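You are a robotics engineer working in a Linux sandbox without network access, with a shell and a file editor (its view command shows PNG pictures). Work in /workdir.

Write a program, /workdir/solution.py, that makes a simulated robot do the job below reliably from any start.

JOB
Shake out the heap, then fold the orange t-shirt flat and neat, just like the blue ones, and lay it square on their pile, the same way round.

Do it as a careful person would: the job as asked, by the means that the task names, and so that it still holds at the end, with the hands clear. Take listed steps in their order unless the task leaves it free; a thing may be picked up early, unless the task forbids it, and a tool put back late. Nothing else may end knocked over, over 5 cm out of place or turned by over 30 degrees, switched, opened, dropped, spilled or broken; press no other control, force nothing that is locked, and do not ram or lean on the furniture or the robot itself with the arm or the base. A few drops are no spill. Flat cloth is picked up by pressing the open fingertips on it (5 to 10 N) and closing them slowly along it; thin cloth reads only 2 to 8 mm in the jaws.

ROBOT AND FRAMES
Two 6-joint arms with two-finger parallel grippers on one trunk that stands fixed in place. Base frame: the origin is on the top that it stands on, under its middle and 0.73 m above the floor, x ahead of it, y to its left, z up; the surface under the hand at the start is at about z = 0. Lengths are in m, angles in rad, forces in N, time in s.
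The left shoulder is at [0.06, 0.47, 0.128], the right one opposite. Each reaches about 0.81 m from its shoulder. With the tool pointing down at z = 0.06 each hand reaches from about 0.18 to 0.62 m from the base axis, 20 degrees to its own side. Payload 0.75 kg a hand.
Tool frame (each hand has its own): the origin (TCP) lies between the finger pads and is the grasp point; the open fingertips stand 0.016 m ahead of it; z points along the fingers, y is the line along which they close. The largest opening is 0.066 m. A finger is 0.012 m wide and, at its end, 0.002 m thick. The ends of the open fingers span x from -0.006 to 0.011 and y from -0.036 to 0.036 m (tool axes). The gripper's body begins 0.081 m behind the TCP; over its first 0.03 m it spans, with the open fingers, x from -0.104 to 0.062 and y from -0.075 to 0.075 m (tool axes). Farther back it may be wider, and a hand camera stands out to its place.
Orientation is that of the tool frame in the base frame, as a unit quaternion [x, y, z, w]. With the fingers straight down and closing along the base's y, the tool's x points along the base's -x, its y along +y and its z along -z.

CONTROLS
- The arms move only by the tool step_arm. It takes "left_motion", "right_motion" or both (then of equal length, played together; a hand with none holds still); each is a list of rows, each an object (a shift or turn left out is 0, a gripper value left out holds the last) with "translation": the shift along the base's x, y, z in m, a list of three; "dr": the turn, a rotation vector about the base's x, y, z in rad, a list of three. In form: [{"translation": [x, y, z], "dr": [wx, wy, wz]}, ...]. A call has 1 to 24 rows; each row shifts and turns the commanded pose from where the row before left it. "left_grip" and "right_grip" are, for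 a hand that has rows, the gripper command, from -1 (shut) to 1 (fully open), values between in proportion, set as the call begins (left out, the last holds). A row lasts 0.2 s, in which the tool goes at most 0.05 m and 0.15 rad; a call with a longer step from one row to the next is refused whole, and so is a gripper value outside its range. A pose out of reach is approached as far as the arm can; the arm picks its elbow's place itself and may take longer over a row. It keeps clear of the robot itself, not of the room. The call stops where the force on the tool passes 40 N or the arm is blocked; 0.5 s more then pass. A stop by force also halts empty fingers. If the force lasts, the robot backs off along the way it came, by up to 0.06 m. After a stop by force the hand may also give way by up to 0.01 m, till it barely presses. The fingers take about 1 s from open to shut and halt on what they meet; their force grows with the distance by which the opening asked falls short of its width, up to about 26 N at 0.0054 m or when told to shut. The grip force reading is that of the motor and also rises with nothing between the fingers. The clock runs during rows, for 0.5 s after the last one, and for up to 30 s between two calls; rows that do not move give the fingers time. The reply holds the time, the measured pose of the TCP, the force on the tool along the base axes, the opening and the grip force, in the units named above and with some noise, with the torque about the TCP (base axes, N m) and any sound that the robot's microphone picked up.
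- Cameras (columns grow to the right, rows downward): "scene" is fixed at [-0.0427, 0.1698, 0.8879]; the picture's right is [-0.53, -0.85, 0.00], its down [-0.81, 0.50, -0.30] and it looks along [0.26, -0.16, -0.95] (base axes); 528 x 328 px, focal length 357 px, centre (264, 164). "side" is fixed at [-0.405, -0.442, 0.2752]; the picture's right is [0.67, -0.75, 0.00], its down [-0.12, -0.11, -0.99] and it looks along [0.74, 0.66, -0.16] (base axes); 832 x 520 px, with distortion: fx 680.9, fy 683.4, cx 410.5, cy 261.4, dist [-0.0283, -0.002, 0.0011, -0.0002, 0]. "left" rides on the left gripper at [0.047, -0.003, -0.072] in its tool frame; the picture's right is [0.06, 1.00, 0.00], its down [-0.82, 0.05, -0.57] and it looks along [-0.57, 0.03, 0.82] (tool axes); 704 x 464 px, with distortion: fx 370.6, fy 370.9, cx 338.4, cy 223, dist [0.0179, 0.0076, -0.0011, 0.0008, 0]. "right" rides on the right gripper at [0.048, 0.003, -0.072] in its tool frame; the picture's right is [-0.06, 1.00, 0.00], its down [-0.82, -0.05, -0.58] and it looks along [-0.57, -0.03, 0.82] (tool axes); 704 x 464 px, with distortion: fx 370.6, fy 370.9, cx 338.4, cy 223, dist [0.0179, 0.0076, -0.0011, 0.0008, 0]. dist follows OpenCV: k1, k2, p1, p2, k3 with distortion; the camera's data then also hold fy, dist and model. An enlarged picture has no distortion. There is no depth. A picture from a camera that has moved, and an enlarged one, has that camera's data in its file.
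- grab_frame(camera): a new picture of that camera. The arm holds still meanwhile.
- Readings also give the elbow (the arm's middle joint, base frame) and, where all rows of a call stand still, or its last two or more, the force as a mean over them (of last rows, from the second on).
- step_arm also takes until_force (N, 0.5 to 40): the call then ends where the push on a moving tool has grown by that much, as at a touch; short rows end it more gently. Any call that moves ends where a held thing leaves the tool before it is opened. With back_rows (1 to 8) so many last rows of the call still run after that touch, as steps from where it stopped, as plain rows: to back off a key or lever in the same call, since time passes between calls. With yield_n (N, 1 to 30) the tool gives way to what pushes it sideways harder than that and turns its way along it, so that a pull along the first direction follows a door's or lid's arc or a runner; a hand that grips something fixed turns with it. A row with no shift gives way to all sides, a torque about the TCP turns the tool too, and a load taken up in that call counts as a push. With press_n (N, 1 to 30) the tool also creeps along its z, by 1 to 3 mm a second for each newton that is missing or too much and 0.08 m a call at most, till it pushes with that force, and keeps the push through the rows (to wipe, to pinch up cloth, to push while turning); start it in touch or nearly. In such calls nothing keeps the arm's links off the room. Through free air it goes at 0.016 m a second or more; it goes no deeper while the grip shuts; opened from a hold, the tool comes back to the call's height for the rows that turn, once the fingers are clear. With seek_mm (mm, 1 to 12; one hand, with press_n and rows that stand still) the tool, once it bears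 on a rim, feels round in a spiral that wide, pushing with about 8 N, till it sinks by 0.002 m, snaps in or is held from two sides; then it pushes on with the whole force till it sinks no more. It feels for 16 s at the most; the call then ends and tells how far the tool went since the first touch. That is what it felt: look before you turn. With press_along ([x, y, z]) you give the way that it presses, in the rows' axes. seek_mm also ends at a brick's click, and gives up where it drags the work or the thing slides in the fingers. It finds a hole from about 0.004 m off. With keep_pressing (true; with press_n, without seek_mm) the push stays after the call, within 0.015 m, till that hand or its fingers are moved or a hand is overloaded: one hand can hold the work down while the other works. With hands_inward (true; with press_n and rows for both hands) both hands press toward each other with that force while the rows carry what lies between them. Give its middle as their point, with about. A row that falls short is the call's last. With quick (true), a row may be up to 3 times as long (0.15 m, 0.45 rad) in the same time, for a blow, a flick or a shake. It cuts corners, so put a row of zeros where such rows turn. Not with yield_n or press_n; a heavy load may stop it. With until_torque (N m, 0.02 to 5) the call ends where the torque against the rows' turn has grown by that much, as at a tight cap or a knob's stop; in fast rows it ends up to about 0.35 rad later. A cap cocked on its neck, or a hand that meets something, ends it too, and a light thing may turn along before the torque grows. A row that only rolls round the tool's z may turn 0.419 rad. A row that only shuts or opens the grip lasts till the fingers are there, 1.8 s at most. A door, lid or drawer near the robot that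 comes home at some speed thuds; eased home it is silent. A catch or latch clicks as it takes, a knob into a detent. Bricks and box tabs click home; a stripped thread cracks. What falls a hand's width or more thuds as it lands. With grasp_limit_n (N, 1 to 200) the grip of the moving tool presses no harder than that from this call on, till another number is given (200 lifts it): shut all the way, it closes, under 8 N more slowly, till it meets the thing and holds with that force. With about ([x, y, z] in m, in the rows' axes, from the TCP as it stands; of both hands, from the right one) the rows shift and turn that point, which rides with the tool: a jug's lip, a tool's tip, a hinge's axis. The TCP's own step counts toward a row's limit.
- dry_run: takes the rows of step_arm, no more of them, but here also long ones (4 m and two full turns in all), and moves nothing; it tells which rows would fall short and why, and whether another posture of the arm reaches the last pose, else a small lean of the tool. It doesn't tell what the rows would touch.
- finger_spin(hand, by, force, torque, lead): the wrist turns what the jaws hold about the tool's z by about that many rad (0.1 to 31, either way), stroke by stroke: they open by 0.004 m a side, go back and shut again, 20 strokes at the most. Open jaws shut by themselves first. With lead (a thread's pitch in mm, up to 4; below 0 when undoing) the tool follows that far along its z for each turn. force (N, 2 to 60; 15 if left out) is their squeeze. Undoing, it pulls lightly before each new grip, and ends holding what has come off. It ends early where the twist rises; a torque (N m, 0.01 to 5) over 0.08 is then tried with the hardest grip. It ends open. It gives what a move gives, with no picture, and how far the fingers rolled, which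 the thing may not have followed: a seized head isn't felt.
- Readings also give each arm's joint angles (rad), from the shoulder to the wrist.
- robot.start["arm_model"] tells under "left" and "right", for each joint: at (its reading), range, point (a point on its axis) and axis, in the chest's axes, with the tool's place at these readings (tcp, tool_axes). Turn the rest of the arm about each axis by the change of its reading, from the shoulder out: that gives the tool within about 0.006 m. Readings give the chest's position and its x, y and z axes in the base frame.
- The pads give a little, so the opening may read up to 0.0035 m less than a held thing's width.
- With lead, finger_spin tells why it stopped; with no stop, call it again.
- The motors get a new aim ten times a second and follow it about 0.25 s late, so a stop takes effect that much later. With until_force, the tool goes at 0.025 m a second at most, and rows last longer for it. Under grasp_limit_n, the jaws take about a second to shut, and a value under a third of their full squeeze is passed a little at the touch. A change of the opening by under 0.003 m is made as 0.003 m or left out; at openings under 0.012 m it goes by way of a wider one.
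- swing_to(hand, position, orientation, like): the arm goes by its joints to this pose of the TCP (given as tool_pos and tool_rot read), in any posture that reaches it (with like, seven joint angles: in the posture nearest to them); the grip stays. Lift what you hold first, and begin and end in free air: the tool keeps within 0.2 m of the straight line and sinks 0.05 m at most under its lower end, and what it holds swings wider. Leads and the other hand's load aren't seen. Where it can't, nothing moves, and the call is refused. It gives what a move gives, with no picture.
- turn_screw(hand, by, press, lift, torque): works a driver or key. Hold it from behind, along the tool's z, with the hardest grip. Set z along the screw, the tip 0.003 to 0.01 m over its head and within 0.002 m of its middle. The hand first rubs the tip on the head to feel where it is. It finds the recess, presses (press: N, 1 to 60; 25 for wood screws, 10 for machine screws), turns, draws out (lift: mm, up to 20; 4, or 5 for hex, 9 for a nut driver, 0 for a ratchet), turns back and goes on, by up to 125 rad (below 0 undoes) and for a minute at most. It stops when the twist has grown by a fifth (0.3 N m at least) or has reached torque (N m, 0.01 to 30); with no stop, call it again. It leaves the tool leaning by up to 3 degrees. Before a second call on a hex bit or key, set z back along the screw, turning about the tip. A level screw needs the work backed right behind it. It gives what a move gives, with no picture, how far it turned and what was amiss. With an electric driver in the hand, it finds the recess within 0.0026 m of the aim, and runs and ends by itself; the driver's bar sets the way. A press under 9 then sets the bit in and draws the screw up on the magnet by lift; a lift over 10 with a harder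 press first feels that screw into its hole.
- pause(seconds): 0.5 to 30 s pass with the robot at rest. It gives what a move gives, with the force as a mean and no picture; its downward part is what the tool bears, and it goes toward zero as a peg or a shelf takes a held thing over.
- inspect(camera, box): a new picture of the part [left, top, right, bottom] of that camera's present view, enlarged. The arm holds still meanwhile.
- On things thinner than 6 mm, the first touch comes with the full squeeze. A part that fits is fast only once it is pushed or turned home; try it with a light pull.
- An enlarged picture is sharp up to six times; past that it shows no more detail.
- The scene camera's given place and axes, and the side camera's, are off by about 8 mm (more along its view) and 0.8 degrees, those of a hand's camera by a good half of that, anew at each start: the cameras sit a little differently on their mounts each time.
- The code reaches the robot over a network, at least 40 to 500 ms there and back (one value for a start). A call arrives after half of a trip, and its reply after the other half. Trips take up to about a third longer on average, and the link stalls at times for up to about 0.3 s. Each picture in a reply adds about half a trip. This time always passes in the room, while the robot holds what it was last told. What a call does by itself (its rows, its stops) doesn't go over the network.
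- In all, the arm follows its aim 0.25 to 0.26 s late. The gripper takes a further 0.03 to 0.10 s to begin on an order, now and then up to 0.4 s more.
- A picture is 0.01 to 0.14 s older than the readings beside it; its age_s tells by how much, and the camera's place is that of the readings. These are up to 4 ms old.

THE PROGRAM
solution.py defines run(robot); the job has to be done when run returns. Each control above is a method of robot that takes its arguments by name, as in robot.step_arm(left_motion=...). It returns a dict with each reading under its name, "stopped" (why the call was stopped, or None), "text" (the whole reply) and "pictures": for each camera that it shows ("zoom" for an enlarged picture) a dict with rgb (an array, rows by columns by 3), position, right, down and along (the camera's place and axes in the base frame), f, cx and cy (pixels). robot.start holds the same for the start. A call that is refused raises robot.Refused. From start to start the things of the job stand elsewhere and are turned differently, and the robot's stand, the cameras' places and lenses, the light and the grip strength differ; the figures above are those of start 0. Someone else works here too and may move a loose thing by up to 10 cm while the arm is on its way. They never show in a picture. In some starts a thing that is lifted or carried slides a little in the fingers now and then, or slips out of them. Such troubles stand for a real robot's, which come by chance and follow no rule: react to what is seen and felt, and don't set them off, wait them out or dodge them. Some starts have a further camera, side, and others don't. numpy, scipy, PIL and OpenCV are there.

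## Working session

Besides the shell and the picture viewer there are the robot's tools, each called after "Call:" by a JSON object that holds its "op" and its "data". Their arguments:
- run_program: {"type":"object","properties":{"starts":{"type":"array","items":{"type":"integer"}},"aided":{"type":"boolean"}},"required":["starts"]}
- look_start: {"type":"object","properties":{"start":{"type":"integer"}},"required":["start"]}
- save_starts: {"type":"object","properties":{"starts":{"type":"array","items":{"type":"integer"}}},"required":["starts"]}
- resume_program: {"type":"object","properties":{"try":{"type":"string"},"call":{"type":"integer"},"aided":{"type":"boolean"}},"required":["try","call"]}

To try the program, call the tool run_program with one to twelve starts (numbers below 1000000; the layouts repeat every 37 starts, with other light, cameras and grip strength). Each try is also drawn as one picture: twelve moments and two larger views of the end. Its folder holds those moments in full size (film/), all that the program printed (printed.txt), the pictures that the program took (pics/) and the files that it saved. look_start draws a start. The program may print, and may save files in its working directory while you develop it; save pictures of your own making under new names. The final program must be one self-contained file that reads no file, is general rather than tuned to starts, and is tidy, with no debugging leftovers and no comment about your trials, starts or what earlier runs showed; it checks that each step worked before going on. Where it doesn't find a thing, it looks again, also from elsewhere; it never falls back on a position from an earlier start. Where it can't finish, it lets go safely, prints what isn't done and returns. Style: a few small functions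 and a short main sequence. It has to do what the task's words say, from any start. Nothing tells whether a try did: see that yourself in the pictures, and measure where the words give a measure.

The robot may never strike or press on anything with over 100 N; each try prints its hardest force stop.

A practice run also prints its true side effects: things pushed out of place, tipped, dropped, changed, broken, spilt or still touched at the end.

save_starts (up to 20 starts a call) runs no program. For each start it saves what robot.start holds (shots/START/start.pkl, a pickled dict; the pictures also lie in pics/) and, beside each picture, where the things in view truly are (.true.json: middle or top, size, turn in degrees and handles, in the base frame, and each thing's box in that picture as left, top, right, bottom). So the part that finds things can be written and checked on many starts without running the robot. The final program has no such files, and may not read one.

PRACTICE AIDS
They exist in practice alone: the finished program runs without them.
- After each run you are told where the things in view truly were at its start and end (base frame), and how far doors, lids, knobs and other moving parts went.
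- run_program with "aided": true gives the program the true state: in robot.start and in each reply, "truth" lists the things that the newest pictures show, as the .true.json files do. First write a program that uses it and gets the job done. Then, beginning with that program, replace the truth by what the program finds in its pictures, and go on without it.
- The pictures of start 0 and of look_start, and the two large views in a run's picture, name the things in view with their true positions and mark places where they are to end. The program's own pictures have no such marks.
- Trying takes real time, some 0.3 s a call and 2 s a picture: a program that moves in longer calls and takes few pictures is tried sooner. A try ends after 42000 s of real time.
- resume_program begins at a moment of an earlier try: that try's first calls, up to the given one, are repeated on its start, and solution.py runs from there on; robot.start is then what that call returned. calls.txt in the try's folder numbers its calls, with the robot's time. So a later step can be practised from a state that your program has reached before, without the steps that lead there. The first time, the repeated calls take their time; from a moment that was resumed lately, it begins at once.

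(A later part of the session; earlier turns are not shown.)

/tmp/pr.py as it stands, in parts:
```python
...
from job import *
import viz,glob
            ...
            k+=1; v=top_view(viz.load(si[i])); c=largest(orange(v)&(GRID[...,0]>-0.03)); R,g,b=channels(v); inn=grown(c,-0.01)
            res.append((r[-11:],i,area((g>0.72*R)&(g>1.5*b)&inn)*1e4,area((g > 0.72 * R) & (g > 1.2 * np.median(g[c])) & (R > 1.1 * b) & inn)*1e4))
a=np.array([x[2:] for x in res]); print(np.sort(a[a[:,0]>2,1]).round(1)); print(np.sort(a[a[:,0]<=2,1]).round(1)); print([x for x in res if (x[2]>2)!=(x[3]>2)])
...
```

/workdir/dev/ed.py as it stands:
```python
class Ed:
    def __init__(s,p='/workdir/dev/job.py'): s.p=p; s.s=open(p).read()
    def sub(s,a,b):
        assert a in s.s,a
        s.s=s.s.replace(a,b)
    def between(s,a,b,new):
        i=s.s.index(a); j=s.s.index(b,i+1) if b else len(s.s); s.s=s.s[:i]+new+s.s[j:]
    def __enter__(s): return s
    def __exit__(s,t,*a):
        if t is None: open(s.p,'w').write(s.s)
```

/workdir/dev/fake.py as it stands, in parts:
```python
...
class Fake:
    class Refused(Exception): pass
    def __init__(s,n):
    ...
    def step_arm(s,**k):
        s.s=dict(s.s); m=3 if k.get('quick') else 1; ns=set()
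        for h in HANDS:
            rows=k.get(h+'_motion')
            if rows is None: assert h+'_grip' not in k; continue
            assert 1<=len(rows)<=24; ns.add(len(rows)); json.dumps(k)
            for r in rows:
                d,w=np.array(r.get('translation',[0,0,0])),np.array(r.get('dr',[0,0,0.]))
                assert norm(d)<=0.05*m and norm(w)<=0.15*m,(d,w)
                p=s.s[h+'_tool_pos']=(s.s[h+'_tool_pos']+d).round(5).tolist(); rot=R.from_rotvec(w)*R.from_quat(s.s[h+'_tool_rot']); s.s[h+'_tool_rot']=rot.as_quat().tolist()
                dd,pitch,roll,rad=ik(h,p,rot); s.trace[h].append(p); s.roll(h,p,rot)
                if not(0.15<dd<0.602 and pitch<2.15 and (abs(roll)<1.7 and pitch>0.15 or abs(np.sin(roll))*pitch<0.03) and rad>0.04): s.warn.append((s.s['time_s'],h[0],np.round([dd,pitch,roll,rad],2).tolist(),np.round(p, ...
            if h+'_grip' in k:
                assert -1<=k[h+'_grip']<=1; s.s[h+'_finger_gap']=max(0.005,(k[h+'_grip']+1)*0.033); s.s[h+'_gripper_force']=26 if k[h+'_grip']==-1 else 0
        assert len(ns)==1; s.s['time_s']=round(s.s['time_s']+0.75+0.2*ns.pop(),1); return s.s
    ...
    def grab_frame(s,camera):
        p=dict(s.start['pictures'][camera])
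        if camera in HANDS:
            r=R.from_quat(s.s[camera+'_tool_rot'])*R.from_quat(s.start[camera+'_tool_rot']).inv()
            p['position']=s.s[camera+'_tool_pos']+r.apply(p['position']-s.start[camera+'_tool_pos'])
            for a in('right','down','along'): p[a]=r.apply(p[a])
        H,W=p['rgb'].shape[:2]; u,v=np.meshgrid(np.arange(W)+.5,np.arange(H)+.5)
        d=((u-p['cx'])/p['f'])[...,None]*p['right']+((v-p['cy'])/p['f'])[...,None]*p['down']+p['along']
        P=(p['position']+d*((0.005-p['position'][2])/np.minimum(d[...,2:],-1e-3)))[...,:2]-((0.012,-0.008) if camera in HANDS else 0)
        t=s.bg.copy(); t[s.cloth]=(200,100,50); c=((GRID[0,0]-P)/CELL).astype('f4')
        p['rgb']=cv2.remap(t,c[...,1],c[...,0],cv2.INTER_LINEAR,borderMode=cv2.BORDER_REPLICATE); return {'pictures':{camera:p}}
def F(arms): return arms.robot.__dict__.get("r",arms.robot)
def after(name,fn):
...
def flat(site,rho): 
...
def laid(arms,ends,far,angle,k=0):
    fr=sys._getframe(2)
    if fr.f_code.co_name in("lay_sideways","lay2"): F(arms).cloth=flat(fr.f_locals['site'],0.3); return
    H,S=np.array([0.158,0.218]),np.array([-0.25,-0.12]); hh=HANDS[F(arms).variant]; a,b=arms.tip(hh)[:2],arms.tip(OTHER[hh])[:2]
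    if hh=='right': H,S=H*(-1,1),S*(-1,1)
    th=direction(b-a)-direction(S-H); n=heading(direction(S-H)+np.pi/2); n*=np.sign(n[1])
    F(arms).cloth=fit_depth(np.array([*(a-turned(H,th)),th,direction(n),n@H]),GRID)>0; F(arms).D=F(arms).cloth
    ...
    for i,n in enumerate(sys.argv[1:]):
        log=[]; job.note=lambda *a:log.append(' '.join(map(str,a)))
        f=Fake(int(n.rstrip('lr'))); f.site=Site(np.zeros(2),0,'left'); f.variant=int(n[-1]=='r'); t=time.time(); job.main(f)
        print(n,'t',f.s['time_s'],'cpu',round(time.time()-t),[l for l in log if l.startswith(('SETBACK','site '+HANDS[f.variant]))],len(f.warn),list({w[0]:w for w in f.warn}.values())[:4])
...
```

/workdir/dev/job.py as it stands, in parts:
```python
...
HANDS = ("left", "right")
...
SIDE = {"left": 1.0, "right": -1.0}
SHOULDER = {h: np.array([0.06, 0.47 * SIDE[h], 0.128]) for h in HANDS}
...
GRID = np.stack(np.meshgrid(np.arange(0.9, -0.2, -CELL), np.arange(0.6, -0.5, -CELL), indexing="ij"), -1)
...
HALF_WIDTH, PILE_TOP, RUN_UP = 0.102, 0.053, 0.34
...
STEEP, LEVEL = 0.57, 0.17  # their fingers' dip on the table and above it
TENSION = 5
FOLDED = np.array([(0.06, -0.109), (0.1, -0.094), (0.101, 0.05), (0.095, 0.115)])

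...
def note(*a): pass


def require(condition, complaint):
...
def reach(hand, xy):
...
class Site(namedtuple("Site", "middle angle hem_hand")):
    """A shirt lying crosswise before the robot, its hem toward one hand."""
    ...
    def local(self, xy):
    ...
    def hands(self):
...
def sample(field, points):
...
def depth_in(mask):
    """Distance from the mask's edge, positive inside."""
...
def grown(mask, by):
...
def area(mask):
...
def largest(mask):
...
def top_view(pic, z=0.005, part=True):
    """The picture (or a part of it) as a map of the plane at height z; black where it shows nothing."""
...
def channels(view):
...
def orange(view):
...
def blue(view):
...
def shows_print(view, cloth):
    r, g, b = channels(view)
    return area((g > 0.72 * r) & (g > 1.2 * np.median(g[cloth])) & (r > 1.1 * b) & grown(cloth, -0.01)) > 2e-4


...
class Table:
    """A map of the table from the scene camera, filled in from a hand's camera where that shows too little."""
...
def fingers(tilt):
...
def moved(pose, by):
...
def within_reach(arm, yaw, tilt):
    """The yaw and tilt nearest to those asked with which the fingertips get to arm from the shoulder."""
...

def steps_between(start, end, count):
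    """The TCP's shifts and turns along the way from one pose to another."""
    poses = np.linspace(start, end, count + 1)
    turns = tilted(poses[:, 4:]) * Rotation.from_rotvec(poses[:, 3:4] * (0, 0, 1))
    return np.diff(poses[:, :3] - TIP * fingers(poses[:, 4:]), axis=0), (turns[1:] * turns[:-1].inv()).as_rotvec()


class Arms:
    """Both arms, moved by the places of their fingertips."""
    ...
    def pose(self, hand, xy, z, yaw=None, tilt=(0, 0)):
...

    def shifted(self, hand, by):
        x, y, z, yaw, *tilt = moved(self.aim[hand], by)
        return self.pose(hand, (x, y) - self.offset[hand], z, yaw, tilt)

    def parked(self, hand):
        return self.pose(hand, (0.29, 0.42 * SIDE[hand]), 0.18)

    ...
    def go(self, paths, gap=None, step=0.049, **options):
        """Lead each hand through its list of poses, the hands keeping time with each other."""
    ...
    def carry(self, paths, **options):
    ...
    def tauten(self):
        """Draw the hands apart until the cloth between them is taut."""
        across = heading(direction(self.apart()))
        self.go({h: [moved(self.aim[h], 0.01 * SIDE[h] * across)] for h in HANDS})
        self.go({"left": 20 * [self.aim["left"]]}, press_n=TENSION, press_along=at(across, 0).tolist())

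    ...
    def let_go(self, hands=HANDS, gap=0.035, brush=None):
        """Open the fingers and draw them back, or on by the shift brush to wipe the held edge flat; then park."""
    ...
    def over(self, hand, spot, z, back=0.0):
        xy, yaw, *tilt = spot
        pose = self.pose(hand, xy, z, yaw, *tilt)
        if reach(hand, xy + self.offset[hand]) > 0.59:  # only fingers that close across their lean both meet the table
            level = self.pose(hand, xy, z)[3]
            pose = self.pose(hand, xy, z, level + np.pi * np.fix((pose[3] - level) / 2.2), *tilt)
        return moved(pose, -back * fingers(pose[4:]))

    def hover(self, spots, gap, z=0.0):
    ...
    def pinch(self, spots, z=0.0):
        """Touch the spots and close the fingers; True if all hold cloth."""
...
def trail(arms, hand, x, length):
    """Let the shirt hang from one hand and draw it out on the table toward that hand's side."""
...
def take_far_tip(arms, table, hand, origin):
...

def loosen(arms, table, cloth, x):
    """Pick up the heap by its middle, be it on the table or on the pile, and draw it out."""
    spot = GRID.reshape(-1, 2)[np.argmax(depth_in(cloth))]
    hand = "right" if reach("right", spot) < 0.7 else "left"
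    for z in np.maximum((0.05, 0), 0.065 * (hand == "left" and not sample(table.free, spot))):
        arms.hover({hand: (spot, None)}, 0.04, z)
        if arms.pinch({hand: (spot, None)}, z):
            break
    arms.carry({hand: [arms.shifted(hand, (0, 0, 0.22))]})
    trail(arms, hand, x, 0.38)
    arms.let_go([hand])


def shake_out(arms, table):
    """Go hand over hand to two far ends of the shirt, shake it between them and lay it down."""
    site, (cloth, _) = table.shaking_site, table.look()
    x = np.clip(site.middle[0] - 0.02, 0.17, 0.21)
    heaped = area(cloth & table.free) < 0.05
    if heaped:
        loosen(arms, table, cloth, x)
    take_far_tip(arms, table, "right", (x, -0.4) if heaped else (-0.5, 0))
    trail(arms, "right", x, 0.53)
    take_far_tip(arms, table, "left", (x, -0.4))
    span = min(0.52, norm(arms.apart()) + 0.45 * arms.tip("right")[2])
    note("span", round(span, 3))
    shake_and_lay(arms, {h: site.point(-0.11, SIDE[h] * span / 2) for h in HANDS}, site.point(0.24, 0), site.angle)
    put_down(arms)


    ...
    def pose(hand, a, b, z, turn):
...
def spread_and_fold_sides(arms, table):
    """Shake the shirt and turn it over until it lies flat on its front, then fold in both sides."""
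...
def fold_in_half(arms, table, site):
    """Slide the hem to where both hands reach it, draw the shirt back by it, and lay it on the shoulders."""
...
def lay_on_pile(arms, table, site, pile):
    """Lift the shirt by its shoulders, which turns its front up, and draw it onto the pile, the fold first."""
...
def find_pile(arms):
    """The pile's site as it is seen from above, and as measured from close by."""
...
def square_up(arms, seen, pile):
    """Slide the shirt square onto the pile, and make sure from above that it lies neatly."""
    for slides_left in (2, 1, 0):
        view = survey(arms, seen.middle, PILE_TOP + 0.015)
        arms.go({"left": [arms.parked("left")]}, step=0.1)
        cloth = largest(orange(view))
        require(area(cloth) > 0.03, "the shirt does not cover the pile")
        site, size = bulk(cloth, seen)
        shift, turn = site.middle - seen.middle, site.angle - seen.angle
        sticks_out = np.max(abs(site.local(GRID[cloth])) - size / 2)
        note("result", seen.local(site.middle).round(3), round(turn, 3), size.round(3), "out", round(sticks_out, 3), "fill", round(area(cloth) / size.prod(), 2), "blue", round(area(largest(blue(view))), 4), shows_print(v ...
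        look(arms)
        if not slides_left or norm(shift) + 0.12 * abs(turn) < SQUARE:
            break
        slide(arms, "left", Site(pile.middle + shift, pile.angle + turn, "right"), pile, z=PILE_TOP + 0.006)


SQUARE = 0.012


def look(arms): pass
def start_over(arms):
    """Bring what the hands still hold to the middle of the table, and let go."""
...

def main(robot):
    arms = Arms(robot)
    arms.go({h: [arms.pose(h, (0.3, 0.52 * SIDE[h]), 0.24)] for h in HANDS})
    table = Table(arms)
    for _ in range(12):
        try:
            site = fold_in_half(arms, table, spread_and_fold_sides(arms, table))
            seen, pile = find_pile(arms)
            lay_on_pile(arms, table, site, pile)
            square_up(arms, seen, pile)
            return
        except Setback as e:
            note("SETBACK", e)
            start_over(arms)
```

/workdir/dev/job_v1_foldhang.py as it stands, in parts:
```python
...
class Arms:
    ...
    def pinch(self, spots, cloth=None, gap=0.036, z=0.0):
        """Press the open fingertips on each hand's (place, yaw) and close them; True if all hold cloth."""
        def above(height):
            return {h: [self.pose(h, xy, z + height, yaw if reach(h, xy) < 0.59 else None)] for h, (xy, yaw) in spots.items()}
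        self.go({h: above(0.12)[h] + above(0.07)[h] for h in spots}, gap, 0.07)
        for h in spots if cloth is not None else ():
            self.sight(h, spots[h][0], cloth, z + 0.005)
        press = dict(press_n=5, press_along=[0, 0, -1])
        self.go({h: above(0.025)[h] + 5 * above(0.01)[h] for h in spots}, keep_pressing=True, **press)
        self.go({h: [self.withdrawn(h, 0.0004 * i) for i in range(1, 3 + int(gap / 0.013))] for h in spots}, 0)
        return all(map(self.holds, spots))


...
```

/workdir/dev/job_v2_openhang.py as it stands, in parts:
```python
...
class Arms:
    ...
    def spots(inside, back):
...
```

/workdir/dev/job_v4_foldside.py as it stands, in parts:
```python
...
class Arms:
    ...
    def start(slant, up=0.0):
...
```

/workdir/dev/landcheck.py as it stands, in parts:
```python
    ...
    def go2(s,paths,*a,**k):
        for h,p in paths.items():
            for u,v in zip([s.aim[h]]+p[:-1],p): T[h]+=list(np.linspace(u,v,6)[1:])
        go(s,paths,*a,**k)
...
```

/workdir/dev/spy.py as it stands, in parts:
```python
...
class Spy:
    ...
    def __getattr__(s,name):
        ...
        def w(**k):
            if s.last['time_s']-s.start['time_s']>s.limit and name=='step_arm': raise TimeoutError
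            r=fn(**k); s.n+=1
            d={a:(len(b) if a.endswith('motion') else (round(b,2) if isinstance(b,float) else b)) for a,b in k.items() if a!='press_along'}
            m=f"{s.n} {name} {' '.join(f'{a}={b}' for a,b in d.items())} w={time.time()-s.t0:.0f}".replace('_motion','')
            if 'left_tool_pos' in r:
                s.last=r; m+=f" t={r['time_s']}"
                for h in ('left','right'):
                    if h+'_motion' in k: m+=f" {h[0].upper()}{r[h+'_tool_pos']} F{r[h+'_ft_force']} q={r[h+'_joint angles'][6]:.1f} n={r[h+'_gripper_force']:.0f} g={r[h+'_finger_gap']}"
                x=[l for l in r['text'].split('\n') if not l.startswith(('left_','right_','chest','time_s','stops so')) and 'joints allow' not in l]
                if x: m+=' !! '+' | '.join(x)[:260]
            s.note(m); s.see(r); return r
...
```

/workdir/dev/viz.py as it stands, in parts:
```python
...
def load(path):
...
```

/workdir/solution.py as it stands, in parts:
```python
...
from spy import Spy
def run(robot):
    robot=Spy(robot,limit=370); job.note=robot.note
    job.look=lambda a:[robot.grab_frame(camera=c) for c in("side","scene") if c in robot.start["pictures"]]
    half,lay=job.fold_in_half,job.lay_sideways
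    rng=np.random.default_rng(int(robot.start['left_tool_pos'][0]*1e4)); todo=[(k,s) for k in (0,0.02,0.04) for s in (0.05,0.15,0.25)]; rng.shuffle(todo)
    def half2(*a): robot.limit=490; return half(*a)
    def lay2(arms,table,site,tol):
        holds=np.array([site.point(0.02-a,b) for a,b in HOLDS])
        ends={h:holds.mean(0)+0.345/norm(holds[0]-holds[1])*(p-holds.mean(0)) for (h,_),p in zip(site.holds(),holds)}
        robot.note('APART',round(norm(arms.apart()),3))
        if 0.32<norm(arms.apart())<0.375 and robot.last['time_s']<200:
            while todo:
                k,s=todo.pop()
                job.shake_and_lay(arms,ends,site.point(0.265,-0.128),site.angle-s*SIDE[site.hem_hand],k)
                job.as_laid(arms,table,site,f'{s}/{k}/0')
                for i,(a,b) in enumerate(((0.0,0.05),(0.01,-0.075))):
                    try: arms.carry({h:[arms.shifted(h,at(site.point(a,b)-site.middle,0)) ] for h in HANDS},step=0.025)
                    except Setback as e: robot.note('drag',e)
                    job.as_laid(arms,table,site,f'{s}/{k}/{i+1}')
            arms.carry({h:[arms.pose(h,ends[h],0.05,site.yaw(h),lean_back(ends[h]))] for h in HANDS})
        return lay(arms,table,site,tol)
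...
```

```bash
cd /workdir; sed -i 's/\[s.aim\[h\]\]+p\[:-1\]/[s.aim[h]]+list(p[:-1])/' dev/landcheck.py; sed -i 's/(r > 1.1 \* b) & grown(cloth, -0.01)) > 2e-4/(r > 0.85 * np.median(r[cloth])) \& grown(cloth, -0.01)) > 4e-4/' dev/job.py; sed -i 's/(R > 1.1 \* b)/(R > 0.85*np.median(R[c]))/' /tmp/pr.py; timeout 60 python3 /tmp/pr.py & timeout 60 python3 dev/landcheck.py 0 9 10 11 26 30; wait; python3 -c "
import pickle; s=pickle.load(open('shots/0/start.pkl','rb')); m=s['arm_model']['left']; print([j['range'] for j in (m['joints'] if 'joints' in m else m)])"
```

```text
[ 9.3 14.3 15.9 17.7 18.2 18.3 18.4 20.6 20.9 21.1 21.6 22.1 22.2 22.2 22.4 22.5 22.5 23.  23.  23.6 23.8 23.8 24.1 24.3 24.3 24.7 24.7 24.8 24.8 24.8 24.9
 25.  25.9 27.7 31.4 31.4 32.6]
[0.  0.  0.  0.  0.  0.  0.  0.  0.  0.  0.  0.  0.  0.  0.  0.  0.  0.  0.  0.  0.  0.  0.  0.  0.  0.  0.  0.  0.  0.  0.  0.  0.  0.  0.  0.  0.  0.  0.
 0.  0.  0.  0.  0.  0.  0.  0.  0.  0.  0.  0.  0.  0.  0.  0.  0.  0.3 0.3 0.4 0.5 0.5 0.6 0.8 1.1 1.5]
[]
False
True
True
True
0 [array([ 0.18, -0.16])] l span 0.580 j2 0.72 fr 1.8 pitch 0.7..1.6 roll 2.84 | r span 0.558 j2 0.70 fr 1.8 pitch 0.3..1.5 roll 2.76 | 
9 [array([ 0.18, -0.17])] l span 0.581 j2 0.75 fr 1.8 pitch 0.7..1.5 roll 2.87 | r span 0.495 j2 0.50 fr 1.8 pitch 0.2..1.5 roll 2.27 | 
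10 [array([ 0.23, -0.03])] l span 0.580 j2 1.07 fr 1.7 pitch 0.8..1.8 roll 2.63 | r span 0.597 j2 1.16 fr 1.8 pitch 0.2..1.5 roll 2.14 | 
11 [array([ 0.23, -0.03])] l span 0.580 j2 1.03 fr 1.7 pitch 0.8..1.9 roll 2.63 | r span 0.598 j2 1.17 fr 1.8 pitch 0.2..1.7 roll 2.56 | 
26 [array([ 0.22, -0.07])] l span 0.580 j2 0.78 fr 1.7 pitch 0.8..1.7 roll 2.69 | r span 0.598 j2 1.10 fr 1.8 pitch 0.2..1.5 roll 2.21 | 
30 [array([ 0.2 , -0.12])] l span 0.581 j2 0.93 fr 1.8 pitch 0.7..2.0 roll 2.75 | r span 0.566 j2 0.91 fr 1.7 pitch 0.2..1.5 roll 2.15 | Traceback (most recent call last):
  File "<string>", line 2, in <module>
    import pickle; s=pickle.load(open('shots/0/start.pkl','rb')); m=s['arm_model']['left']; print([j['range'] for j in (m['joints'] if 'joints' in m else m)])
                                                                                                   ~^^^^^^^^^
TypeError: string indices must be integers, not 'str'
```

```bash
cd /workdir; python3 - <<'E'
import pickle,sys,glob; sys.path.insert(0,'dev')
s=pickle.load(open('shots/0/start.pkl','rb')); m=s['arm_model']['left']; print(m['range'])
from job import *; import viz
for n in (11,3):
    v=top_view(viz.load(sorted(glob.glob(f'/workdir/keep/043_start{n}/*_left.png'))[-1]),0.07); c=largest(orange(v)); r,g,b=channels(v); m=(g>0.72*r)&(g>1.2*np.median(g[c]))&(r>0.85*np.median(r[c]))
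    print([round(area(m&k)*1e4,1) for k in (c,grown(c,-0.01),grown(grown(c,0.04),-0.05))])
E
```

```text
[[-3.05433, 3.05433], [-1.81514, 1.22173], [0.0, 0.0], [0.03491, 3.10669], [-3.05433, 3.05433], [-1.8326, 2.19911], [-3.05433, 3.05433]]
[np.float64(4.2), np.float64(1.8), np.float64(25.6)]
[np.float64(5.6), np.float64(4.2), np.float64(29.9)]
```

```bash
cd /workdir; cat > /tmp/e3.py <<'E'
from ed import Ed
with Ed() as e:
    e.sub("        cloth = largest(orange(view))\n        require(area(cloth) > 0.03,","        cloth = grown(grown(largest(orange(view)), 0.06), -0.06)  # with the print, which may show pale\n        require(area(cloth) > 0.03,")
    e.sub('''pile, z=PILE_TOP + 0.006)
''','''pile, z=PILE_TOP + 0.006)
    require(shows_print(view, cloth) and sticks_out < 0.018 and area(cloth) > 0.9 * size.prod() and all(abs(size - PILE_SIZE) < 0.022),
            "the shirt on the pile is not neat")
    require(all(abs(seen.local(site.middle)) + abs(size - PILE_SIZE) / 2 + 0.05 * abs(turn) < 0.023) and area(largest(blue(view))) < 0.009,
            "the shirt is not square on the pile")
''')
    e.sub("TENSION = 5\n","PILE_SIZE = np.array([0.208, 0.228])\n")
    e.sub("press_n=TENSION","press_n=5")
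    e.between("def main(robot):",None,'''def run(robot):
    arms, table = Arms(robot), None
    with suppress(Setback):
        arms.go({h: [arms.pose(h, (0.3, 0.52 * SIDE[h]), 0.24)] for h in HANDS})
    for _ in range(15):
        try:
            table = table or Table(arms)
            site = fold_in_half(arms, table, spread_and_fold_sides(arms, table))
            seen, pile = find_pile(arms)
            lay_on_pile(arms, table, site, pile)
            square_up(arms, seen, pile)
            return print("Done: the orange shirt lies folded on the pile.")
        except (Setback, robot.Refused) as setback:
            print("Setback:", setback)
            note("SETBACK", setback)
            start_over(arms)
        if arms.now["time_s"] > 1600:
            break
    print("Not done: the orange shirt does not lie neatly folded on the pile.")
''')
with Ed('/workdir/dev/fake.py') as e:
    e.sub("F(arms).cloth=flat(fr.f_locals['site'],0.3); return","F(arms).cloth=flat(fr.f_locals['site'],0.3); F(arms).front=not F(arms).front; return")
    e.sub("t[s.cloth]=(200,100,50);","t[s.cloth]=(200,100,50); t[(norm(GRID-(0.2,0),axis=2)<0.03)&s.front]=(210,190,60);")
    e.sub("    class Refused","    front=False\n    class Refused")
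    e.sub("abs(roll)<1.7","abs(roll)<2.2"); e.sub("job.main(f)","job.run(f)")
E
PYTHONPATH=dev python3 /tmp/e3.py
cat > dev/hook.py <<'E'


# ---- development wrapper
import traceback
_run=run
def run(robot):
    global note,look,take_side,pile_from_above,slide,square_up,SQUARE
    robot=Spy(robot,limit=WALL); note=robot.note
    look=lambda a:[robot.grab_frame(camera=c) for c in("side","scene") if c in robot.start["pictures"]]
    ts,pa,sl,sq=take_side,pile_from_above,slide,square_up; SQUARE=0; redo=[]
    def take_side(*a):
        if time.time()-robot.t0>WALL-2300 and not redo: raise TimeoutError
        return ts(*a)
    def pile_from_above(arms):
        s=pa(arms); b=robot.__dict__.get('blue')
        if b and abs(np.radians(b[1])-s.angle)>0.6: note('WRONG COLLAR'); s=s._replace(angle=s.angle%(np.pi/2))
        return s
    def slide(*a,**k):
        global SQUARE
        if k.get('z'): SQUARE=0.008
        return sl(*a,**k)
    def square_up(*a):
        redo.append(1); sq(*a); note('ACCEPTED')
        require(time.time()-robot.t0>WALL-1000,'trying the redo')
    try: _run(robot); look(None)
    except Exception: note('EXC',traceback.format_exc()[-400:])
E
sed -i "s/if s.last\['time_s'\]-s.start\['time_s'\]>s.limit and/if time.time()-s.t0>s.limit and/" dev/spy.py
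cat > dev/build <<'E'
#!/bin/bash
cd /workdir; (cat dev/job.py; echo; tail -n +2 dev/spy.py; echo "WALL=$1"; cat dev/hook.py) > solution.py
E
chmod +x dev/build; timeout 40 python3 dev/fake.py 22l 0r 9l; grep -E '^(blue|collar|pile|hold|laid|packet|strip|SETB)' /tmp/fake.log | head -30; python3 -m pyflakes dev/job.py
```

```text
Done: the orange shirt lies folded on the pile.
22l t 225.1 cpu 5 ['site left [ 0.212  0.023 -0.   ] 0.0', 'site left [ 0.206 -0.004  0.191] 0.8'] 1 [(216.6, 'l', [0.61, 2.04, 0.0, 0.54], [0.55, 0.24, 0.2])]
Done: the orange shirt lies folded on the pile.
0r t 223.7 cpu 5 ['site right [ 0.206 -0.006 -0.342] 12.2'] 1 [(215.2, 'l', [0.6, 1.92, 0.0, 0.54], [0.52, 0.16, 0.2])]
Done: the orange shirt lies folded on the pile.
9l t 223.7 cpu 5 ['site left [ 0.175 -0.06  -0.196] 0.6', 'site left [ 0.204 -0.008  0.227] 8.5'] 0 []
hold False 0.384
hold True 0.356
laid [0.204, -0.008, 0.227, 3.142, 1.0] 0.02 s 0.15 flaw 0.07 astray 0.004 print False apart 0.345
strip [ 0.2   -0.126] -0.01 [0.206 0.476] fill 0.93
blue [0.461 0.141] [0.225 0.196]
blue [0.456 0.136] [0.225 0.197]
collar [np.float32(0.62), np.float32(0.69), np.float32(1.89), np.float32(0.54)]
pile [0.441 0.124] 56.4 seen [0.456 0.136] 0.961
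packet [ 0.178 -0.172] 1.78 [0.202 0.246] fill 0.98
python3.13: No module named pyflakes
```

```bash
cd /workdir; cat > /tmp/e4.py <<'E'
from ed import Ed
with Ed() as e:
    e.between("    def shifted(self","    def parked(",'''    def shifted(self, hand, by):
        return reachable(hand, moved(self.aim[hand], by))

''')
    e.sub("        return moved(pose, -back * fingers(pose[4:]))","        return reachable(hand, moved(pose, -back * fingers(pose[4:])))")
    e.sub("def steps_between(",'''def reachable(hand, pose):
    return np.array([*pose[:3], *within_reach(pose[:3] - SHOULDER[hand], pose[3], pose[4:])])


def steps_between(''')
    e.between("def loosen(","def shake_out(",'''def loosen(arms, table, cloth, x):
    """Pick up the heap by its middle, be it on the table or on the pile, and draw it out. Returns the hand used."""
    spot = GRID.reshape(-1, 2)[np.argmax(depth_in(cloth))]
    on_table = sample(table.free, spot)
    hand = "right" if on_table and reach("right", spot) < 0.7 else min(HANDS, key=lambda h: reach(h, spot))
    for z in (0.05, 0) if on_table else (0.062, 0.056):
        arms.hover({hand: (spot, None)}, 0.04, z)
        if arms.pinch({hand: (spot, None)}, z):
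            break
    arms.carry({hand: [arms.shifted(hand, (0, 0, 0.22))]})
    trail(arms, hand, x, 0.38)
    arms.let_go([hand])
    return hand


''')
    e.between("    heaped = area(","    trail(arms, \"right\", x, 0.53)",'''    origin = (x, 0.4 * SIDE[loosen(arms, table, cloth, x)]) if area(cloth & table.free) < 0.05 else (-0.5, 0)
    take_far_tip(arms, table, "right", origin)
''')
E
PYTHONPATH=dev python3 /tmp/e4.py; timeout 40 python3 dev/fake.py 22l 10r; dev/build 5100; cat > /tmp/t.py <<'E'
import sys,os; sys.path.insert(0,'/workdir/dev'); sys.path.insert(0,'/workdir'); os.chdir('/tmp')
import solution; sys.modules['job']=solution; sq=solution.square_up
import fake; from solution import *
solution.square_up=sq
f=fake.Fake(0); f.site=Site(np.zeros(2),0,'left'); f.variant=0
def onpile(arms,table,site,pile): q=pile.local(GRID); f.cloth=(abs(q[...,0])<0.104)&(abs(q[...,1])<0.115); f.keep=f.cloth
fake.after('lay_on_pile',onpile)
def keep(*a,**k):
    if k.get('z'): f.cloth=f.keep
fake.after('slide',keep)
def stop(*a):
    if hasattr(f,'keep'): raise KeyError
fake.after('shake_out',stop)
solution.run(f); print(f.warn); os.system("grep -v -E 'step_arm|grab' /tmp/log.txt | tail -22 | cut -c1-160")
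E
timeout 60 python3 /tmp/t.py
```

```text
span 0.129 0.192 0.0
result [-0.017 -0.002] 0.01 [0.183 0.201] out 0.002 fill 1.0 blue 0.0043 False
result [-0.017 -0.002] 0.01 [0.183 0.201] out 0.002 fill 1.0 blue 0.0043 False
result [-0.017 -0.002] 0.01 [0.183 0.201] out 0.002 fill 1.0 blue 0.0043 False
SETBACK the shirt on the pile is not neat
tip [ 0.1918 -0.2264]
sight right [ 0.192 -0.226] [ 0.012 -0.008] 0.008
tip [0.1934 0.1304]
sight left [0.193 0.13 ] [ 0.012 -0.008] 0.0
span 0.518
EXC ^^^^^^^^^^
  File "/workdir/solution.py", line 794, in spread_and_fold_sides
    shake_out(arms, table)
    ~~~~~~~~~^^^^^^^^^^^^^
  File "/workdir/dev/fake.py", line 53, in w
    def w(*a,**k): r=f(*a,**k); fn(*a,**k); return r
                                ~~^^^^^^^^
  File "/tmp/t.py", line 12, in stop
    if hasattr(f,'keep'): raise KeyError
                          ^^^^^^^^^^^^^^
KeyError

Setback: the shirt on the pile is not neat
[]
```

```bash
cd /workdir; sed -i "s/        s.s=dict(s.s); m=3/        assert s.s['time_s']<400\n        s.s=dict(s.s); m=3/; s/job.note=lambda \*a:log.append(' '.join(map(str,a)))/job.note=lambda *a:(log.append(' '.join(map(str,a))),open('\/tmp\/fake.log','w').write('\\\\n'.join(log)))/" dev/fake.py; timeout 30 python3 -u dev/fake.py 22l 10r 2>&1 | tail -5; head -40 /tmp/fake.log | cut -c1-150
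```

```text
               ~~~~~~~~~~~~~~~~~~~^^^^^^^^^^^^^^^^^^^^^^^^^^^^^^^^^^^^^^^^^^^^^^^^^^^^^^^^^^^^^^^^^^^
  File "/workdir/dev/fake.py", line 19, in step_arm
    assert s.s['time_s']<400
           ^^^^^^^^^^^^^^^^^
AssertionError
site left [0.216 0.015 0.   ] 0.0
site left [ 0.203 -0.003  0.158] 1.3
site right [ 0.213  0.016 -0.315] 4.2
tip [0.1911 0.0663]
sight right [0.191 0.066] [ 0.012 -0.008] 0.0
tip [0.1915 0.1304]
sight left [0.191 0.13 ] [ 0.012 -0.008] 0.0
span 0.52
fit [0.173, 0.015, 2.27, 0.871, 0.064] 0.01 area 0.12 flaw 0.07 False
side -1 left True True 0.36
side -1 left False True 0.34
side -1 right True False 0.29
side -1 right False False 0.15
sight right [ 0.118 -0.244] [ 0.012 -0.008] 0.001
sight left [ 0.412 -0.   ] [ 0.012 -0.008] 0.0
hold False 0.382
turn left [ 0.009  0.015 -0.009]
fit [0.212, 0.016, 2.826, -0.044, 1.008] 0.02 area 0.176 flaw 0.07 True
side -1.0 left True False 0.55
side -1.0 left False False 0.55
side -1.0 right True True 0.1
side -1.0 right False True 0.04
sight right [ 0.296 -0.244] [ 0.012 -0.008] 0.038
sight left [0.484 0.058] [ 0.012 -0.008] 0.008
hold True 0.356
laid [0.212, 0.016, 2.829, 0.061, 0.965] 0.02 s 0.15 flaw 0.07 astray 0.004 print False apart 0.345
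crease -1 0.102 None {'right': 0.0, 'left': 0.0}
turn left [ 0.009  0.017 -0.005]
fit [0.211, 0.017, 2.829, -0.001, 0.098] 0.02 area 0.134 flaw 0.13 far 0.11
sight right [ 0.296 -0.242] [ 0.012 -0.008] 0.036
sight left [0.484 0.058] [ 0.014 -0.008] 0.009
crease 1 0.104 None {'right': 0.0, 'left': 0.0}
strip [0.196 0.145] 0.0 [0.202 0.472] fill 0.99
sight left [ 0.122 -0.07 ] [ 0.012 -0.008] 0.001
sight right [ 0.272 -0.07 ] [ 0.012 -0.008] 0.001
way [-0.004 -0.568]
SETBACK the blue pile was not found
fit [0.322, 0.139, -0.003, 6.29, -0.025] 0.83 area 0.094 flaw 1.66 False
side 1 left False False 0.37
side 1 right False True 0.9
```

```bash
cd /workdir; cat > /tmp/e5.py <<'E'
from ed import Ed
with Ed() as e:
    e.sub("    return trouble + (norm(spots[0] - spots[1]) < 0.26), {","    crowded = norm(spots[0] - spots[1]) < 0.26 or SIDE[hands[0]] * (spots[0] - spots[1])[1] < -0.15\n    return trouble + crowded, {")
E
PYTHONPATH=dev python3 /tmp/e5.py; timeout 30 python3 -u dev/fake.py 22l; dev/build 5100; cp dev/job.py dev/job_v16_044.py; python3 -c "import solution"
```

```text
Done: the orange shirt lies folded on the pile.
22l t 225.1 cpu 5 ['site left [ 0.212  0.023 -0.   ] 0.0', 'site left [ 0.206 -0.004  0.191] 0.8'] 0 []
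```

Call:
{"op": "run_program", "data": {"starts": [74,79,83,84,87,89,93,95,100,104,107,110], "aided": true}}

```text
start 74: the program ran to its end; ended at 356 s after 217 calls; force stops 0; side effects: none; picture: runs/044_start74/film.png
truly, at the start (base frame, m): orange t-shirt middle [0.138, -0.108, 0.036], its own corners (two of the hem, then the upper outer ends) [[0.186, -0.167, 0.002], [0.117, -0.121, 0.002], [0.201, -0.022, 0.001], [0.121, -0.205, 0.001]], the middle of its top edge [0.114, -0.001, 0.001], 17% lying open; folded blue t-shirt middle [0.492, 0.158, 0.043], turned 62.0 degrees; folded blue t-shirt middle [0.481, 0.166, 0.022], turned 59.0 degrees; guest laundry board middle [0.498, 0.161, 0.007], turned 60.0 degrees
truly, at the end (base frame, m): orange t-shirt middle [0.494, 0.144, 0.069], its own corners (two of the hem, then the upper outer ends) [[0.381, 0.161, 0.061], [0.495, 0.221, 0.078], [0.486, 0.098, 0.064], [0.492, 0.179, 0.063]], the middle of its top edge [0.395, 0.22, 0.06], 25% lying open; folded blue t-shirt middle [0.493, 0.158, 0.043], turned 62.0 degrees; folded blue t-shirt middle [0.482, 0.166, 0.022], turned 59.0 degrees; guest laundry board middle [0.498, 0.161, 0.007], turned 60.0 degrees
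truly, parts that move: airer winch crank turns from 0 (shut) to 1440 (open) degrees: 0 at the start, 0 to 0 on the way, 0 at the end
Done: the orange shirt lies folded on the pile.

start 79: the program ran to its end; ended at 218 s after 113 calls; force stops 0; side effects: none; picture: runs/044_start79/film.png
truly, at the start (base frame, m): orange t-shirt middle [0.23, -0.033, 0.036], its own corners (two of the hem, then the upper outer ends) [[0.182, 0.025, 0.002], [0.25, -0.021, 0.002], [0.167, -0.12, 0.001], [0.247, 0.064, 0.001]], the middle of its top edge [0.254, -0.141, 0.001], 18% lying open; folded blue t-shirt middle [0.555, 0.254, 0.043], turned 34.0 degrees; folded blue t-shirt middle [0.56, 0.27, 0.022], turned 32.0 degrees; guest laundry board middle [0.561, 0.254, 0.007], turned 33.0 degrees
truly, at the end (base frame, m): orange t-shirt middle [0.145, -0.057, 0.021], its own corners (two of the hem, then the upper outer ends) [[0.088, 0.002, 0.031], [0.144, -0.149, 0.027], [0.117, -0.192, 0.022], [0.107, 0.155, 0.001]], the middle of its top edge [0.158, -0.068, 0.001], 26% lying open; folded blue t-shirt middle [0.555, 0.254, 0.043], turned 34.0 degrees; folded blue t-shirt middle [0.56, 0.27, 0.022], turned 32.0 degrees; guest laundry board middle [0.561, 0.254, 0.007], turned 33.0 degrees
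truly, parts that move: airer winch crank turns from 0 (shut) to 1440 (open) degrees: 0 at the start, 0 to 0 on the way, 0 at the end
Setback: the cloth slipped from the fingers

start 83: the program ran to its end; ended at 198 s after 90 calls; force stops 0; side effects: none; picture: runs/044_start83/film.png
truly, at the start (base frame, m): orange t-shirt middle [0.067, -0.179, 0.036], its own corners (two of the hem, then the upper outer ends) [[0.115, -0.238, 0.002], [0.047, -0.191, 0.002], [0.13, -0.093, 0.001], [0.05, -0.276, 0.001]], the middle of its top edge [0.043, -0.071, 0.001], 17% lying open; folded blue t-shirt middle [0.425, 0.111, 0.043], turned 56.0 degrees; folded blue t-shirt middle [0.415, 0.119, 0.022], turned 53.0 degrees; guest laundry board middle [0.431, 0.113, 0.007], turned 55.0 degrees
truly, at the end (base frame, m): orange t-shirt middle [0.222, -0.036, 0.011], its own corners (two of the hem, then the upper outer ends) [[0.274, 0.176, 0.007], [0.121, 0.169, 0.025], [0.198, -0.204, 0.006], [0.451, -0.062, 0.008]], the middle of its top edge [0.225, -0.234, 0.002], 72% lying open; folded blue t-shirt middle [0.418, 0.118, 0.022], turned 54.0 degrees; folded blue t-shirt middle [0.432, 0.108, 0.043], turned 58.0 degrees; guest laundry board middle [0.431, 0.113, 0.007], turned 55.0 degrees
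truly, parts that move: airer winch crank turns from 0 (shut) to 1440 (open) degrees: 0 at the start, 0 to 0 on the way, 0 at the end

start 84: the program ran to its end; ended at 228 s after 95 calls; force stops 0; side effects: none; picture: runs/044_start84/film.png
truly, at the start (base frame, m): orange t-shirt middle [0.23, -0.033, 0.036], its own corners (two of the hem, then the upper outer ends) [[0.182, 0.025, 0.002], [0.25, -0.021, 0.002], [0.167, -0.12, 0.001], [0.247, 0.064, 0.001]], the middle of its top edge [0.254, -0.141, 0.001], 18% lying open; folded blue t-shirt middle [0.573, 0.246, 0.043], turned 22.0 degrees; folded blue t-shirt middle [0.573, 0.255, 0.022], turned 19.0 degrees; guest laundry board middle [0.578, 0.245, 0.007], turned 21.0 degrees
truly, at the end (base frame, m): orange t-shirt middle [0.236, 0.071, 0.031], its own corners (two of the hem, then the upper outer ends) [[0.257, 0.106, 0.018], [0.231, 0.102, 0.094], [0.271, 0.077, 0.001], [0.256, 0.014, 0.014]], the middle of its top edge [0.298, -0.052, 0.002], 22% lying open; folded blue t-shirt middle [0.573, 0.246, 0.043], turned 22.0 degrees; folded blue t-shirt middle [0.573, 0.255, 0.022], turned 19.0 degrees; guest laundry board middle [0.578, 0.245, 0.007], turned 21.0 degrees
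truly, parts that move: airer winch crank turns from 0 (shut) to 1440 (open) degrees: 0 at the start, 0 to 0 on the way, 0 at the end
Setback: stopped in row 4 (right hand): the held thing left the tool; the commanded pose is now the measured one

start 87: the program ran to its end; ended at 277 s after 123 calls; force stops 0; side effects: none; picture: runs/044_start87/film.png
truly, at the start (base frame, m): orange t-shirt middle [0.215, -0.026, 0.036], its own corners (two of the hem, then the upper outer ends) [[0.132, -0.009, 0.004], [0.213, 0.061, 0.001], [0.27, -0.013, 0.009], [0.229, -0.051, 0.001]], the middle of its top edge [0.261, -0.056, 0.015], 15% lying open; folded blue t-shirt middle [0.561, 0.257, 0.043], turned 49.0 degrees; folded blue t-shirt middle [0.555, 0.27, 0.022], turned 47.0 degrees; guest laundry board middle [0.567, 0.259, 0.007], turned 48.0 degrees
truly, at the end (base frame, m): orange t-shirt middle [0.204, 0.009, 0.007], its own corners (two of the hem, then the upper outer ends) [[0.43, 0.189, 0.002], [0.442, -0.15, 0.012], [0.078, -0.24, 0.023], [0.115, 0.234, 0.018]], the middle of its top edge [0.129, 0.009, 0.002], 74% lying open; folded blue t-shirt middle [0.561, 0.257, 0.043], turned 49.0 degrees; folded blue t-shirt middle [0.555, 0.27, 0.022], turned 47.0 degrees; guest laundry board middle [0.567, 0.259, 0.007], turned 48.0 degrees
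truly, parts that move: airer winch crank turns from 0 (shut) to 1440 (open) degrees: 0 at the start, 0 to 0 on the way, 0 at the end

start 89: the program ran to its end; ended at 578 s after 311 calls; force stops 0; side effects: gl tee is still touched; picture: runs/044_start89/film.png
truly, at the start (base frame, m): orange t-shirt middle [0.23, -0.033, 0.036], its own corners (two of the hem, then the upper outer ends) [[0.182, 0.025, 0.002], [0.25, -0.021, 0.002], [0.167, -0.12, 0.001], [0.247, 0.064, 0.001]], the middle of its top edge [0.254, -0.141, 0.001], 18% lying open; folded blue t-shirt middle [0.564, 0.241, 0.043], turned 56.0 degrees; folded blue t-shirt middle [0.553, 0.25, 0.022], turned 54.0 degrees; guest laundry board middle [0.569, 0.244, 0.007], turned 55.0 degrees
truly, at the end (base frame, m): orange t-shirt middle [0.222, -0.003, 0.007], its own corners (two of the hem, then the upper outer ends) [[0.276, -0.28, 0.002], [0.104, -0.213, 0.032], [0.237, 0.138, 0.018], [0.48, 0.052, 0.004]], the middle of its top edge [0.244, 0.214, 0.002], 75% lying open; folded blue t-shirt middle [0.562, 0.24, 0.043], turned 57.0 degrees; folded blue t-shirt middle [0.553, 0.25, 0.022], turned 54.0 degrees; guest laundry board middle [0.569, 0.244, 0.007], turned 55.0 degrees
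truly, parts that move: airer winch crank turns from 0 (shut) to 1440 (open) degrees: 0 at the start, 0 to 0 on the way, 0 at the end
Setback: trying the redo

start 93: the program ran to its end; ended at 194 s after 92 calls; force stops 0; side effects: none; picture: runs/044_start93/film.png
truly, at the start (base frame, m): orange t-shirt middle [0.159, -0.104, 0.036], its own corners (two of the hem, then the upper outer ends) [[0.111, -0.045, 0.002], [0.18, -0.092, 0.002], [0.096, -0.19, 0.001], [0.176, -0.007, 0.001]], the middle of its top edge [0.183, -0.212, 0.001], 18% lying open; folded blue t-shirt middle [0.506, 0.177, 0.043], turned 60.0 degrees; folded blue t-shirt middle [0.495, 0.185, 0.022], turned 57.0 degrees; guest laundry board middle [0.511, 0.18, 0.007], turned 58.0 degrees
truly, at the end (base frame, m): orange t-shirt middle [0.233, -0.024, 0.005], its own corners (two of the hem, then the upper outer ends) [[0.02, 0.176, 0.005], [0.325, 0.231, 0.002], [0.516, -0.057, 0.006], [0.041, -0.172, 0.022]], the middle of its top edge [0.294, -0.226, 0.002], 91% lying open; folded blue t-shirt middle [0.506, 0.177, 0.043], turned 60.0 degrees; folded blue t-shirt middle [0.495, 0.185, 0.022], turned 57.0 degrees; guest laundry board middle [0.511, 0.18, 0.007], turned 58.0 degrees
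truly, parts that move: airer winch crank turns from 0 (shut) to 1440 (open) degrees: 0 at the start, 0 to 0 on the way, 0 at the end

start 95: the program ran to its end; ended at 372 s after 215 calls; force stops 0; side effects: none; picture: runs/044_start95/film.png
truly, at the start (base frame, m): orange t-shirt middle [0.215, -0.026, 0.036], its own corners (two of the hem, then the upper outer ends) [[0.132, -0.009, 0.004], [0.213, 0.061, 0.001], [0.27, -0.013, 0.009], [0.229, -0.051, 0.001]], the middle of its top edge [0.261, -0.056, 0.015], 15% lying open; folded blue t-shirt middle [0.565, 0.249, 0.043], turned 30.0 degrees; folded blue t-shirt middle [0.569, 0.263, 0.022], turned 28.0 degrees; guest laundry board middle [0.571, 0.249, 0.007], turned 29.0 degrees; airer winch crank middle [-0.084, 0.197, 0.426], turned to 0.0 degrees (shut 0.0, open 1440.0)
truly, at the end (base frame, m): orange t-shirt middle [0.565, 0.23, 0.067], its own corners (two of the hem, then the upper outer ends) [[0.493, 0.26, 0.058], [0.556, 0.332, 0.071], [0.602, 0.228, 0.058], [0.521, 0.294, 0.062]], the middle of its top edge [0.544, 0.349, 0.071], 27% lying open; folded blue t-shirt middle [0.565, 0.249, 0.043], turned 30.0 degrees; folded blue t-shirt middle [0.569, 0.263, 0.022], turned 28.0 degrees; guest laundry board middle [0.571, 0.249, 0.007], turned 29.0 degrees
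truly, parts that move: airer winch crank turns from 0 (shut) to 1440 (open) degrees: 0 at the start, 0 to 0 on the way, 0 at the end
Done: the orange shirt lies folded on the pile.

start 100: the program ran to its end; ended at 200 s after 102 calls; force stops 0; side effects: none; picture: runs/044_start100/film.png
truly, at the start (base frame, m): orange t-shirt middle [0.23, -0.033, 0.036], its own corners (two of the hem, then the upper outer ends) [[0.182, 0.025, 0.002], [0.25, -0.021, 0.002], [0.167, -0.12, 0.001], [0.247, 0.064, 0.001]], the middle of its top edge [0.254, -0.141, 0.001], 18% lying open; folded blue t-shirt middle [0.554, 0.233, 0.043], turned 60.0 degrees; folded blue t-shirt middle [0.543, 0.241, 0.022], turned 57.0 degrees; guest laundry board middle [0.559, 0.236, 0.007], turned 58.0 degrees
truly, at the end (base frame, m): orange t-shirt middle [0.25, -0.063, 0.028], its own corners (two of the hem, then the upper outer ends) [[0.152, 0.114, 0.019], [0.386, -0.035, 0.002], [0.261, -0.116, 0.056], [0.284, -0.226, 0.01]], the middle of its top edge [0.18, -0.085, 0.002], 31% lying open; folded blue t-shirt middle [0.554, 0.233, 0.043], turned 60.0 degrees; folded blue t-shirt middle [0.543, 0.241, 0.022], turned 57.0 degrees; guest laundry board middle [0.559, 0.236, 0.007], turned 58.0 degrees
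truly, parts that move: airer winch crank turns from 0 (shut) to 1440 (open) degrees: 0 at the start, 0 to 0 on the way, 0 at the end
Setback: stopped in row 4 (left hand): the held thing left the tool; the commanded pose is now the measured one

start 104: the program ran to its end; ended at 365 s after 182 calls; force stops 0; side effects: none; picture: runs/044_start104/film.png
truly, at the start (base frame, m): orange t-shirt middle [0.144, -0.097, 0.036], its own corners (two of the hem, then the upper outer ends) [[0.061, -0.08, 0.004], [0.142, -0.009, 0.001], [0.199, -0.084, 0.009], [0.158, -0.121, 0.001]], the middle of its top edge [0.191, -0.126, 0.015], 15% lying open; folded blue t-shirt middle [0.499, 0.174, 0.043], turned 33.0 degrees; folded blue t-shirt middle [0.504, 0.19, 0.022], turned 31.0 degrees; guest laundry board middle [0.505, 0.174, 0.007], turned 32.0 degrees
truly, at the end (base frame, m): orange t-shirt middle [0.209, -0.147, 0.013], its own corners (two of the hem, then the upper outer ends) [[0.329, -0.157, 0.015], [0.264, -0.04, 0.017], [0.208, -0.108, 0.005], [0.202, -0.141, 0.018]], the middle of its top edge [0.33, -0.101, 0.002], 29% lying open; folded blue t-shirt middle [0.499, 0.174, 0.043], turned 33.0 degrees; folded blue t-shirt middle [0.504, 0.19, 0.022], turned 31.0 degrees; guest laundry board middle [0.505, 0.174, 0.007], turned 32.0 degrees
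truly, parts that move: airer winch crank turns from 0 (shut) to 1440 (open) degrees: 0 at the start, 0 to 0 on the way, 0 at the end
Setback: the folded shirt could not be picked up

start 107: the program ran to its end; ended at 198 s after 96 calls; force stops 0; side effects: gl tee is still touched; picture: runs/044_start107/film.png
truly, at the start (base frame, m): orange t-shirt middle [0.215, -0.026, 0.036], its own corners (two of the hem, then the upper outer ends) [[0.132, -0.009, 0.004], [0.213, 0.061, 0.001], [0.27, -0.013, 0.009], [0.229, -0.051, 0.001]], the middle of its top edge [0.261, -0.056, 0.015], 15% lying open; folded blue t-shirt middle [0.555, 0.254, 0.043], turned 52.0 degrees; folded blue t-shirt middle [0.546, 0.265, 0.022], turned 50.0 degrees; guest laundry board middle [0.56, 0.256, 0.007], turned 51.0 degrees
truly, at the end (base frame, m): orange t-shirt middle [0.177, 0.037, 0.008], its own corners (two of the hem, then the upper outer ends) [[0.21, -0.146, 0.009], [0.05, -0.175, 0.008], [0.072, 0.178, 0.009], [0.38, 0.069, 0.001]], the middle of its top edge [0.187, 0.231, 0.002], 71% lying open; folded blue t-shirt middle [0.555, 0.254, 0.043], turned 52.0 degrees; folded blue t-shirt middle [0.546, 0.265, 0.022], turned 50.0 degrees; guest laundry board middle [0.56, 0.256, 0.007], turned 51.0 degrees
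truly, parts that move: airer winch crank turns from 0 (shut) to 1440 (open) degrees: 0 at the start, 0 to 0 on the way, 0 at the end

start 110: the program ran to its end; ended at 217 s after 102 calls; force stops 0; side effects: gl tee is still touched; picture: runs/044_start110/film.png
truly, at the start (base frame, m): orange t-shirt middle [0.208, -0.038, 0.036], its own corners (two of the hem, then the upper outer ends) [[0.257, -0.096, 0.002], [0.188, -0.05, 0.002], [0.271, 0.049, 0.001], [0.192, -0.134, 0.001]], the middle of its top edge [0.184, 0.07, 0.001], 17% lying open; folded blue t-shirt middle [0.572, 0.249, 0.043], turned 47.0 degrees; folded blue t-shirt middle [0.57, 0.26, 0.022], turned 44.0 degrees; guest laundry board middle [0.578, 0.251, 0.007], turned 46.0 degrees
truly, at the end (base frame, m): orange t-shirt middle [0.206, -0.019, 0.004], its own corners (two of the hem, then the upper outer ends) [[0.0, 0.201, 0.012], [0.293, 0.233, 0.006], [0.49, -0.109, 0.002], [0.015, -0.177, 0.006]], the middle of its top edge [0.233, -0.23, 0.002], 92% lying open; folded blue t-shirt middle [0.572, 0.249, 0.043], turned 47.0 degrees; folded blue t-shirt middle [0.57, 0.26, 0.022], turned 44.0 degrees; guest laundry board middle [0.578, 0.251, 0.007], turned 46.0 degrees
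truly, parts that move: airer winch crank turns from 0 (shut) to 1440 (open) degrees: 0 at the start, 0 to 0 on the way, 0 at the end
Setback: the sides are not folded in neatly
```

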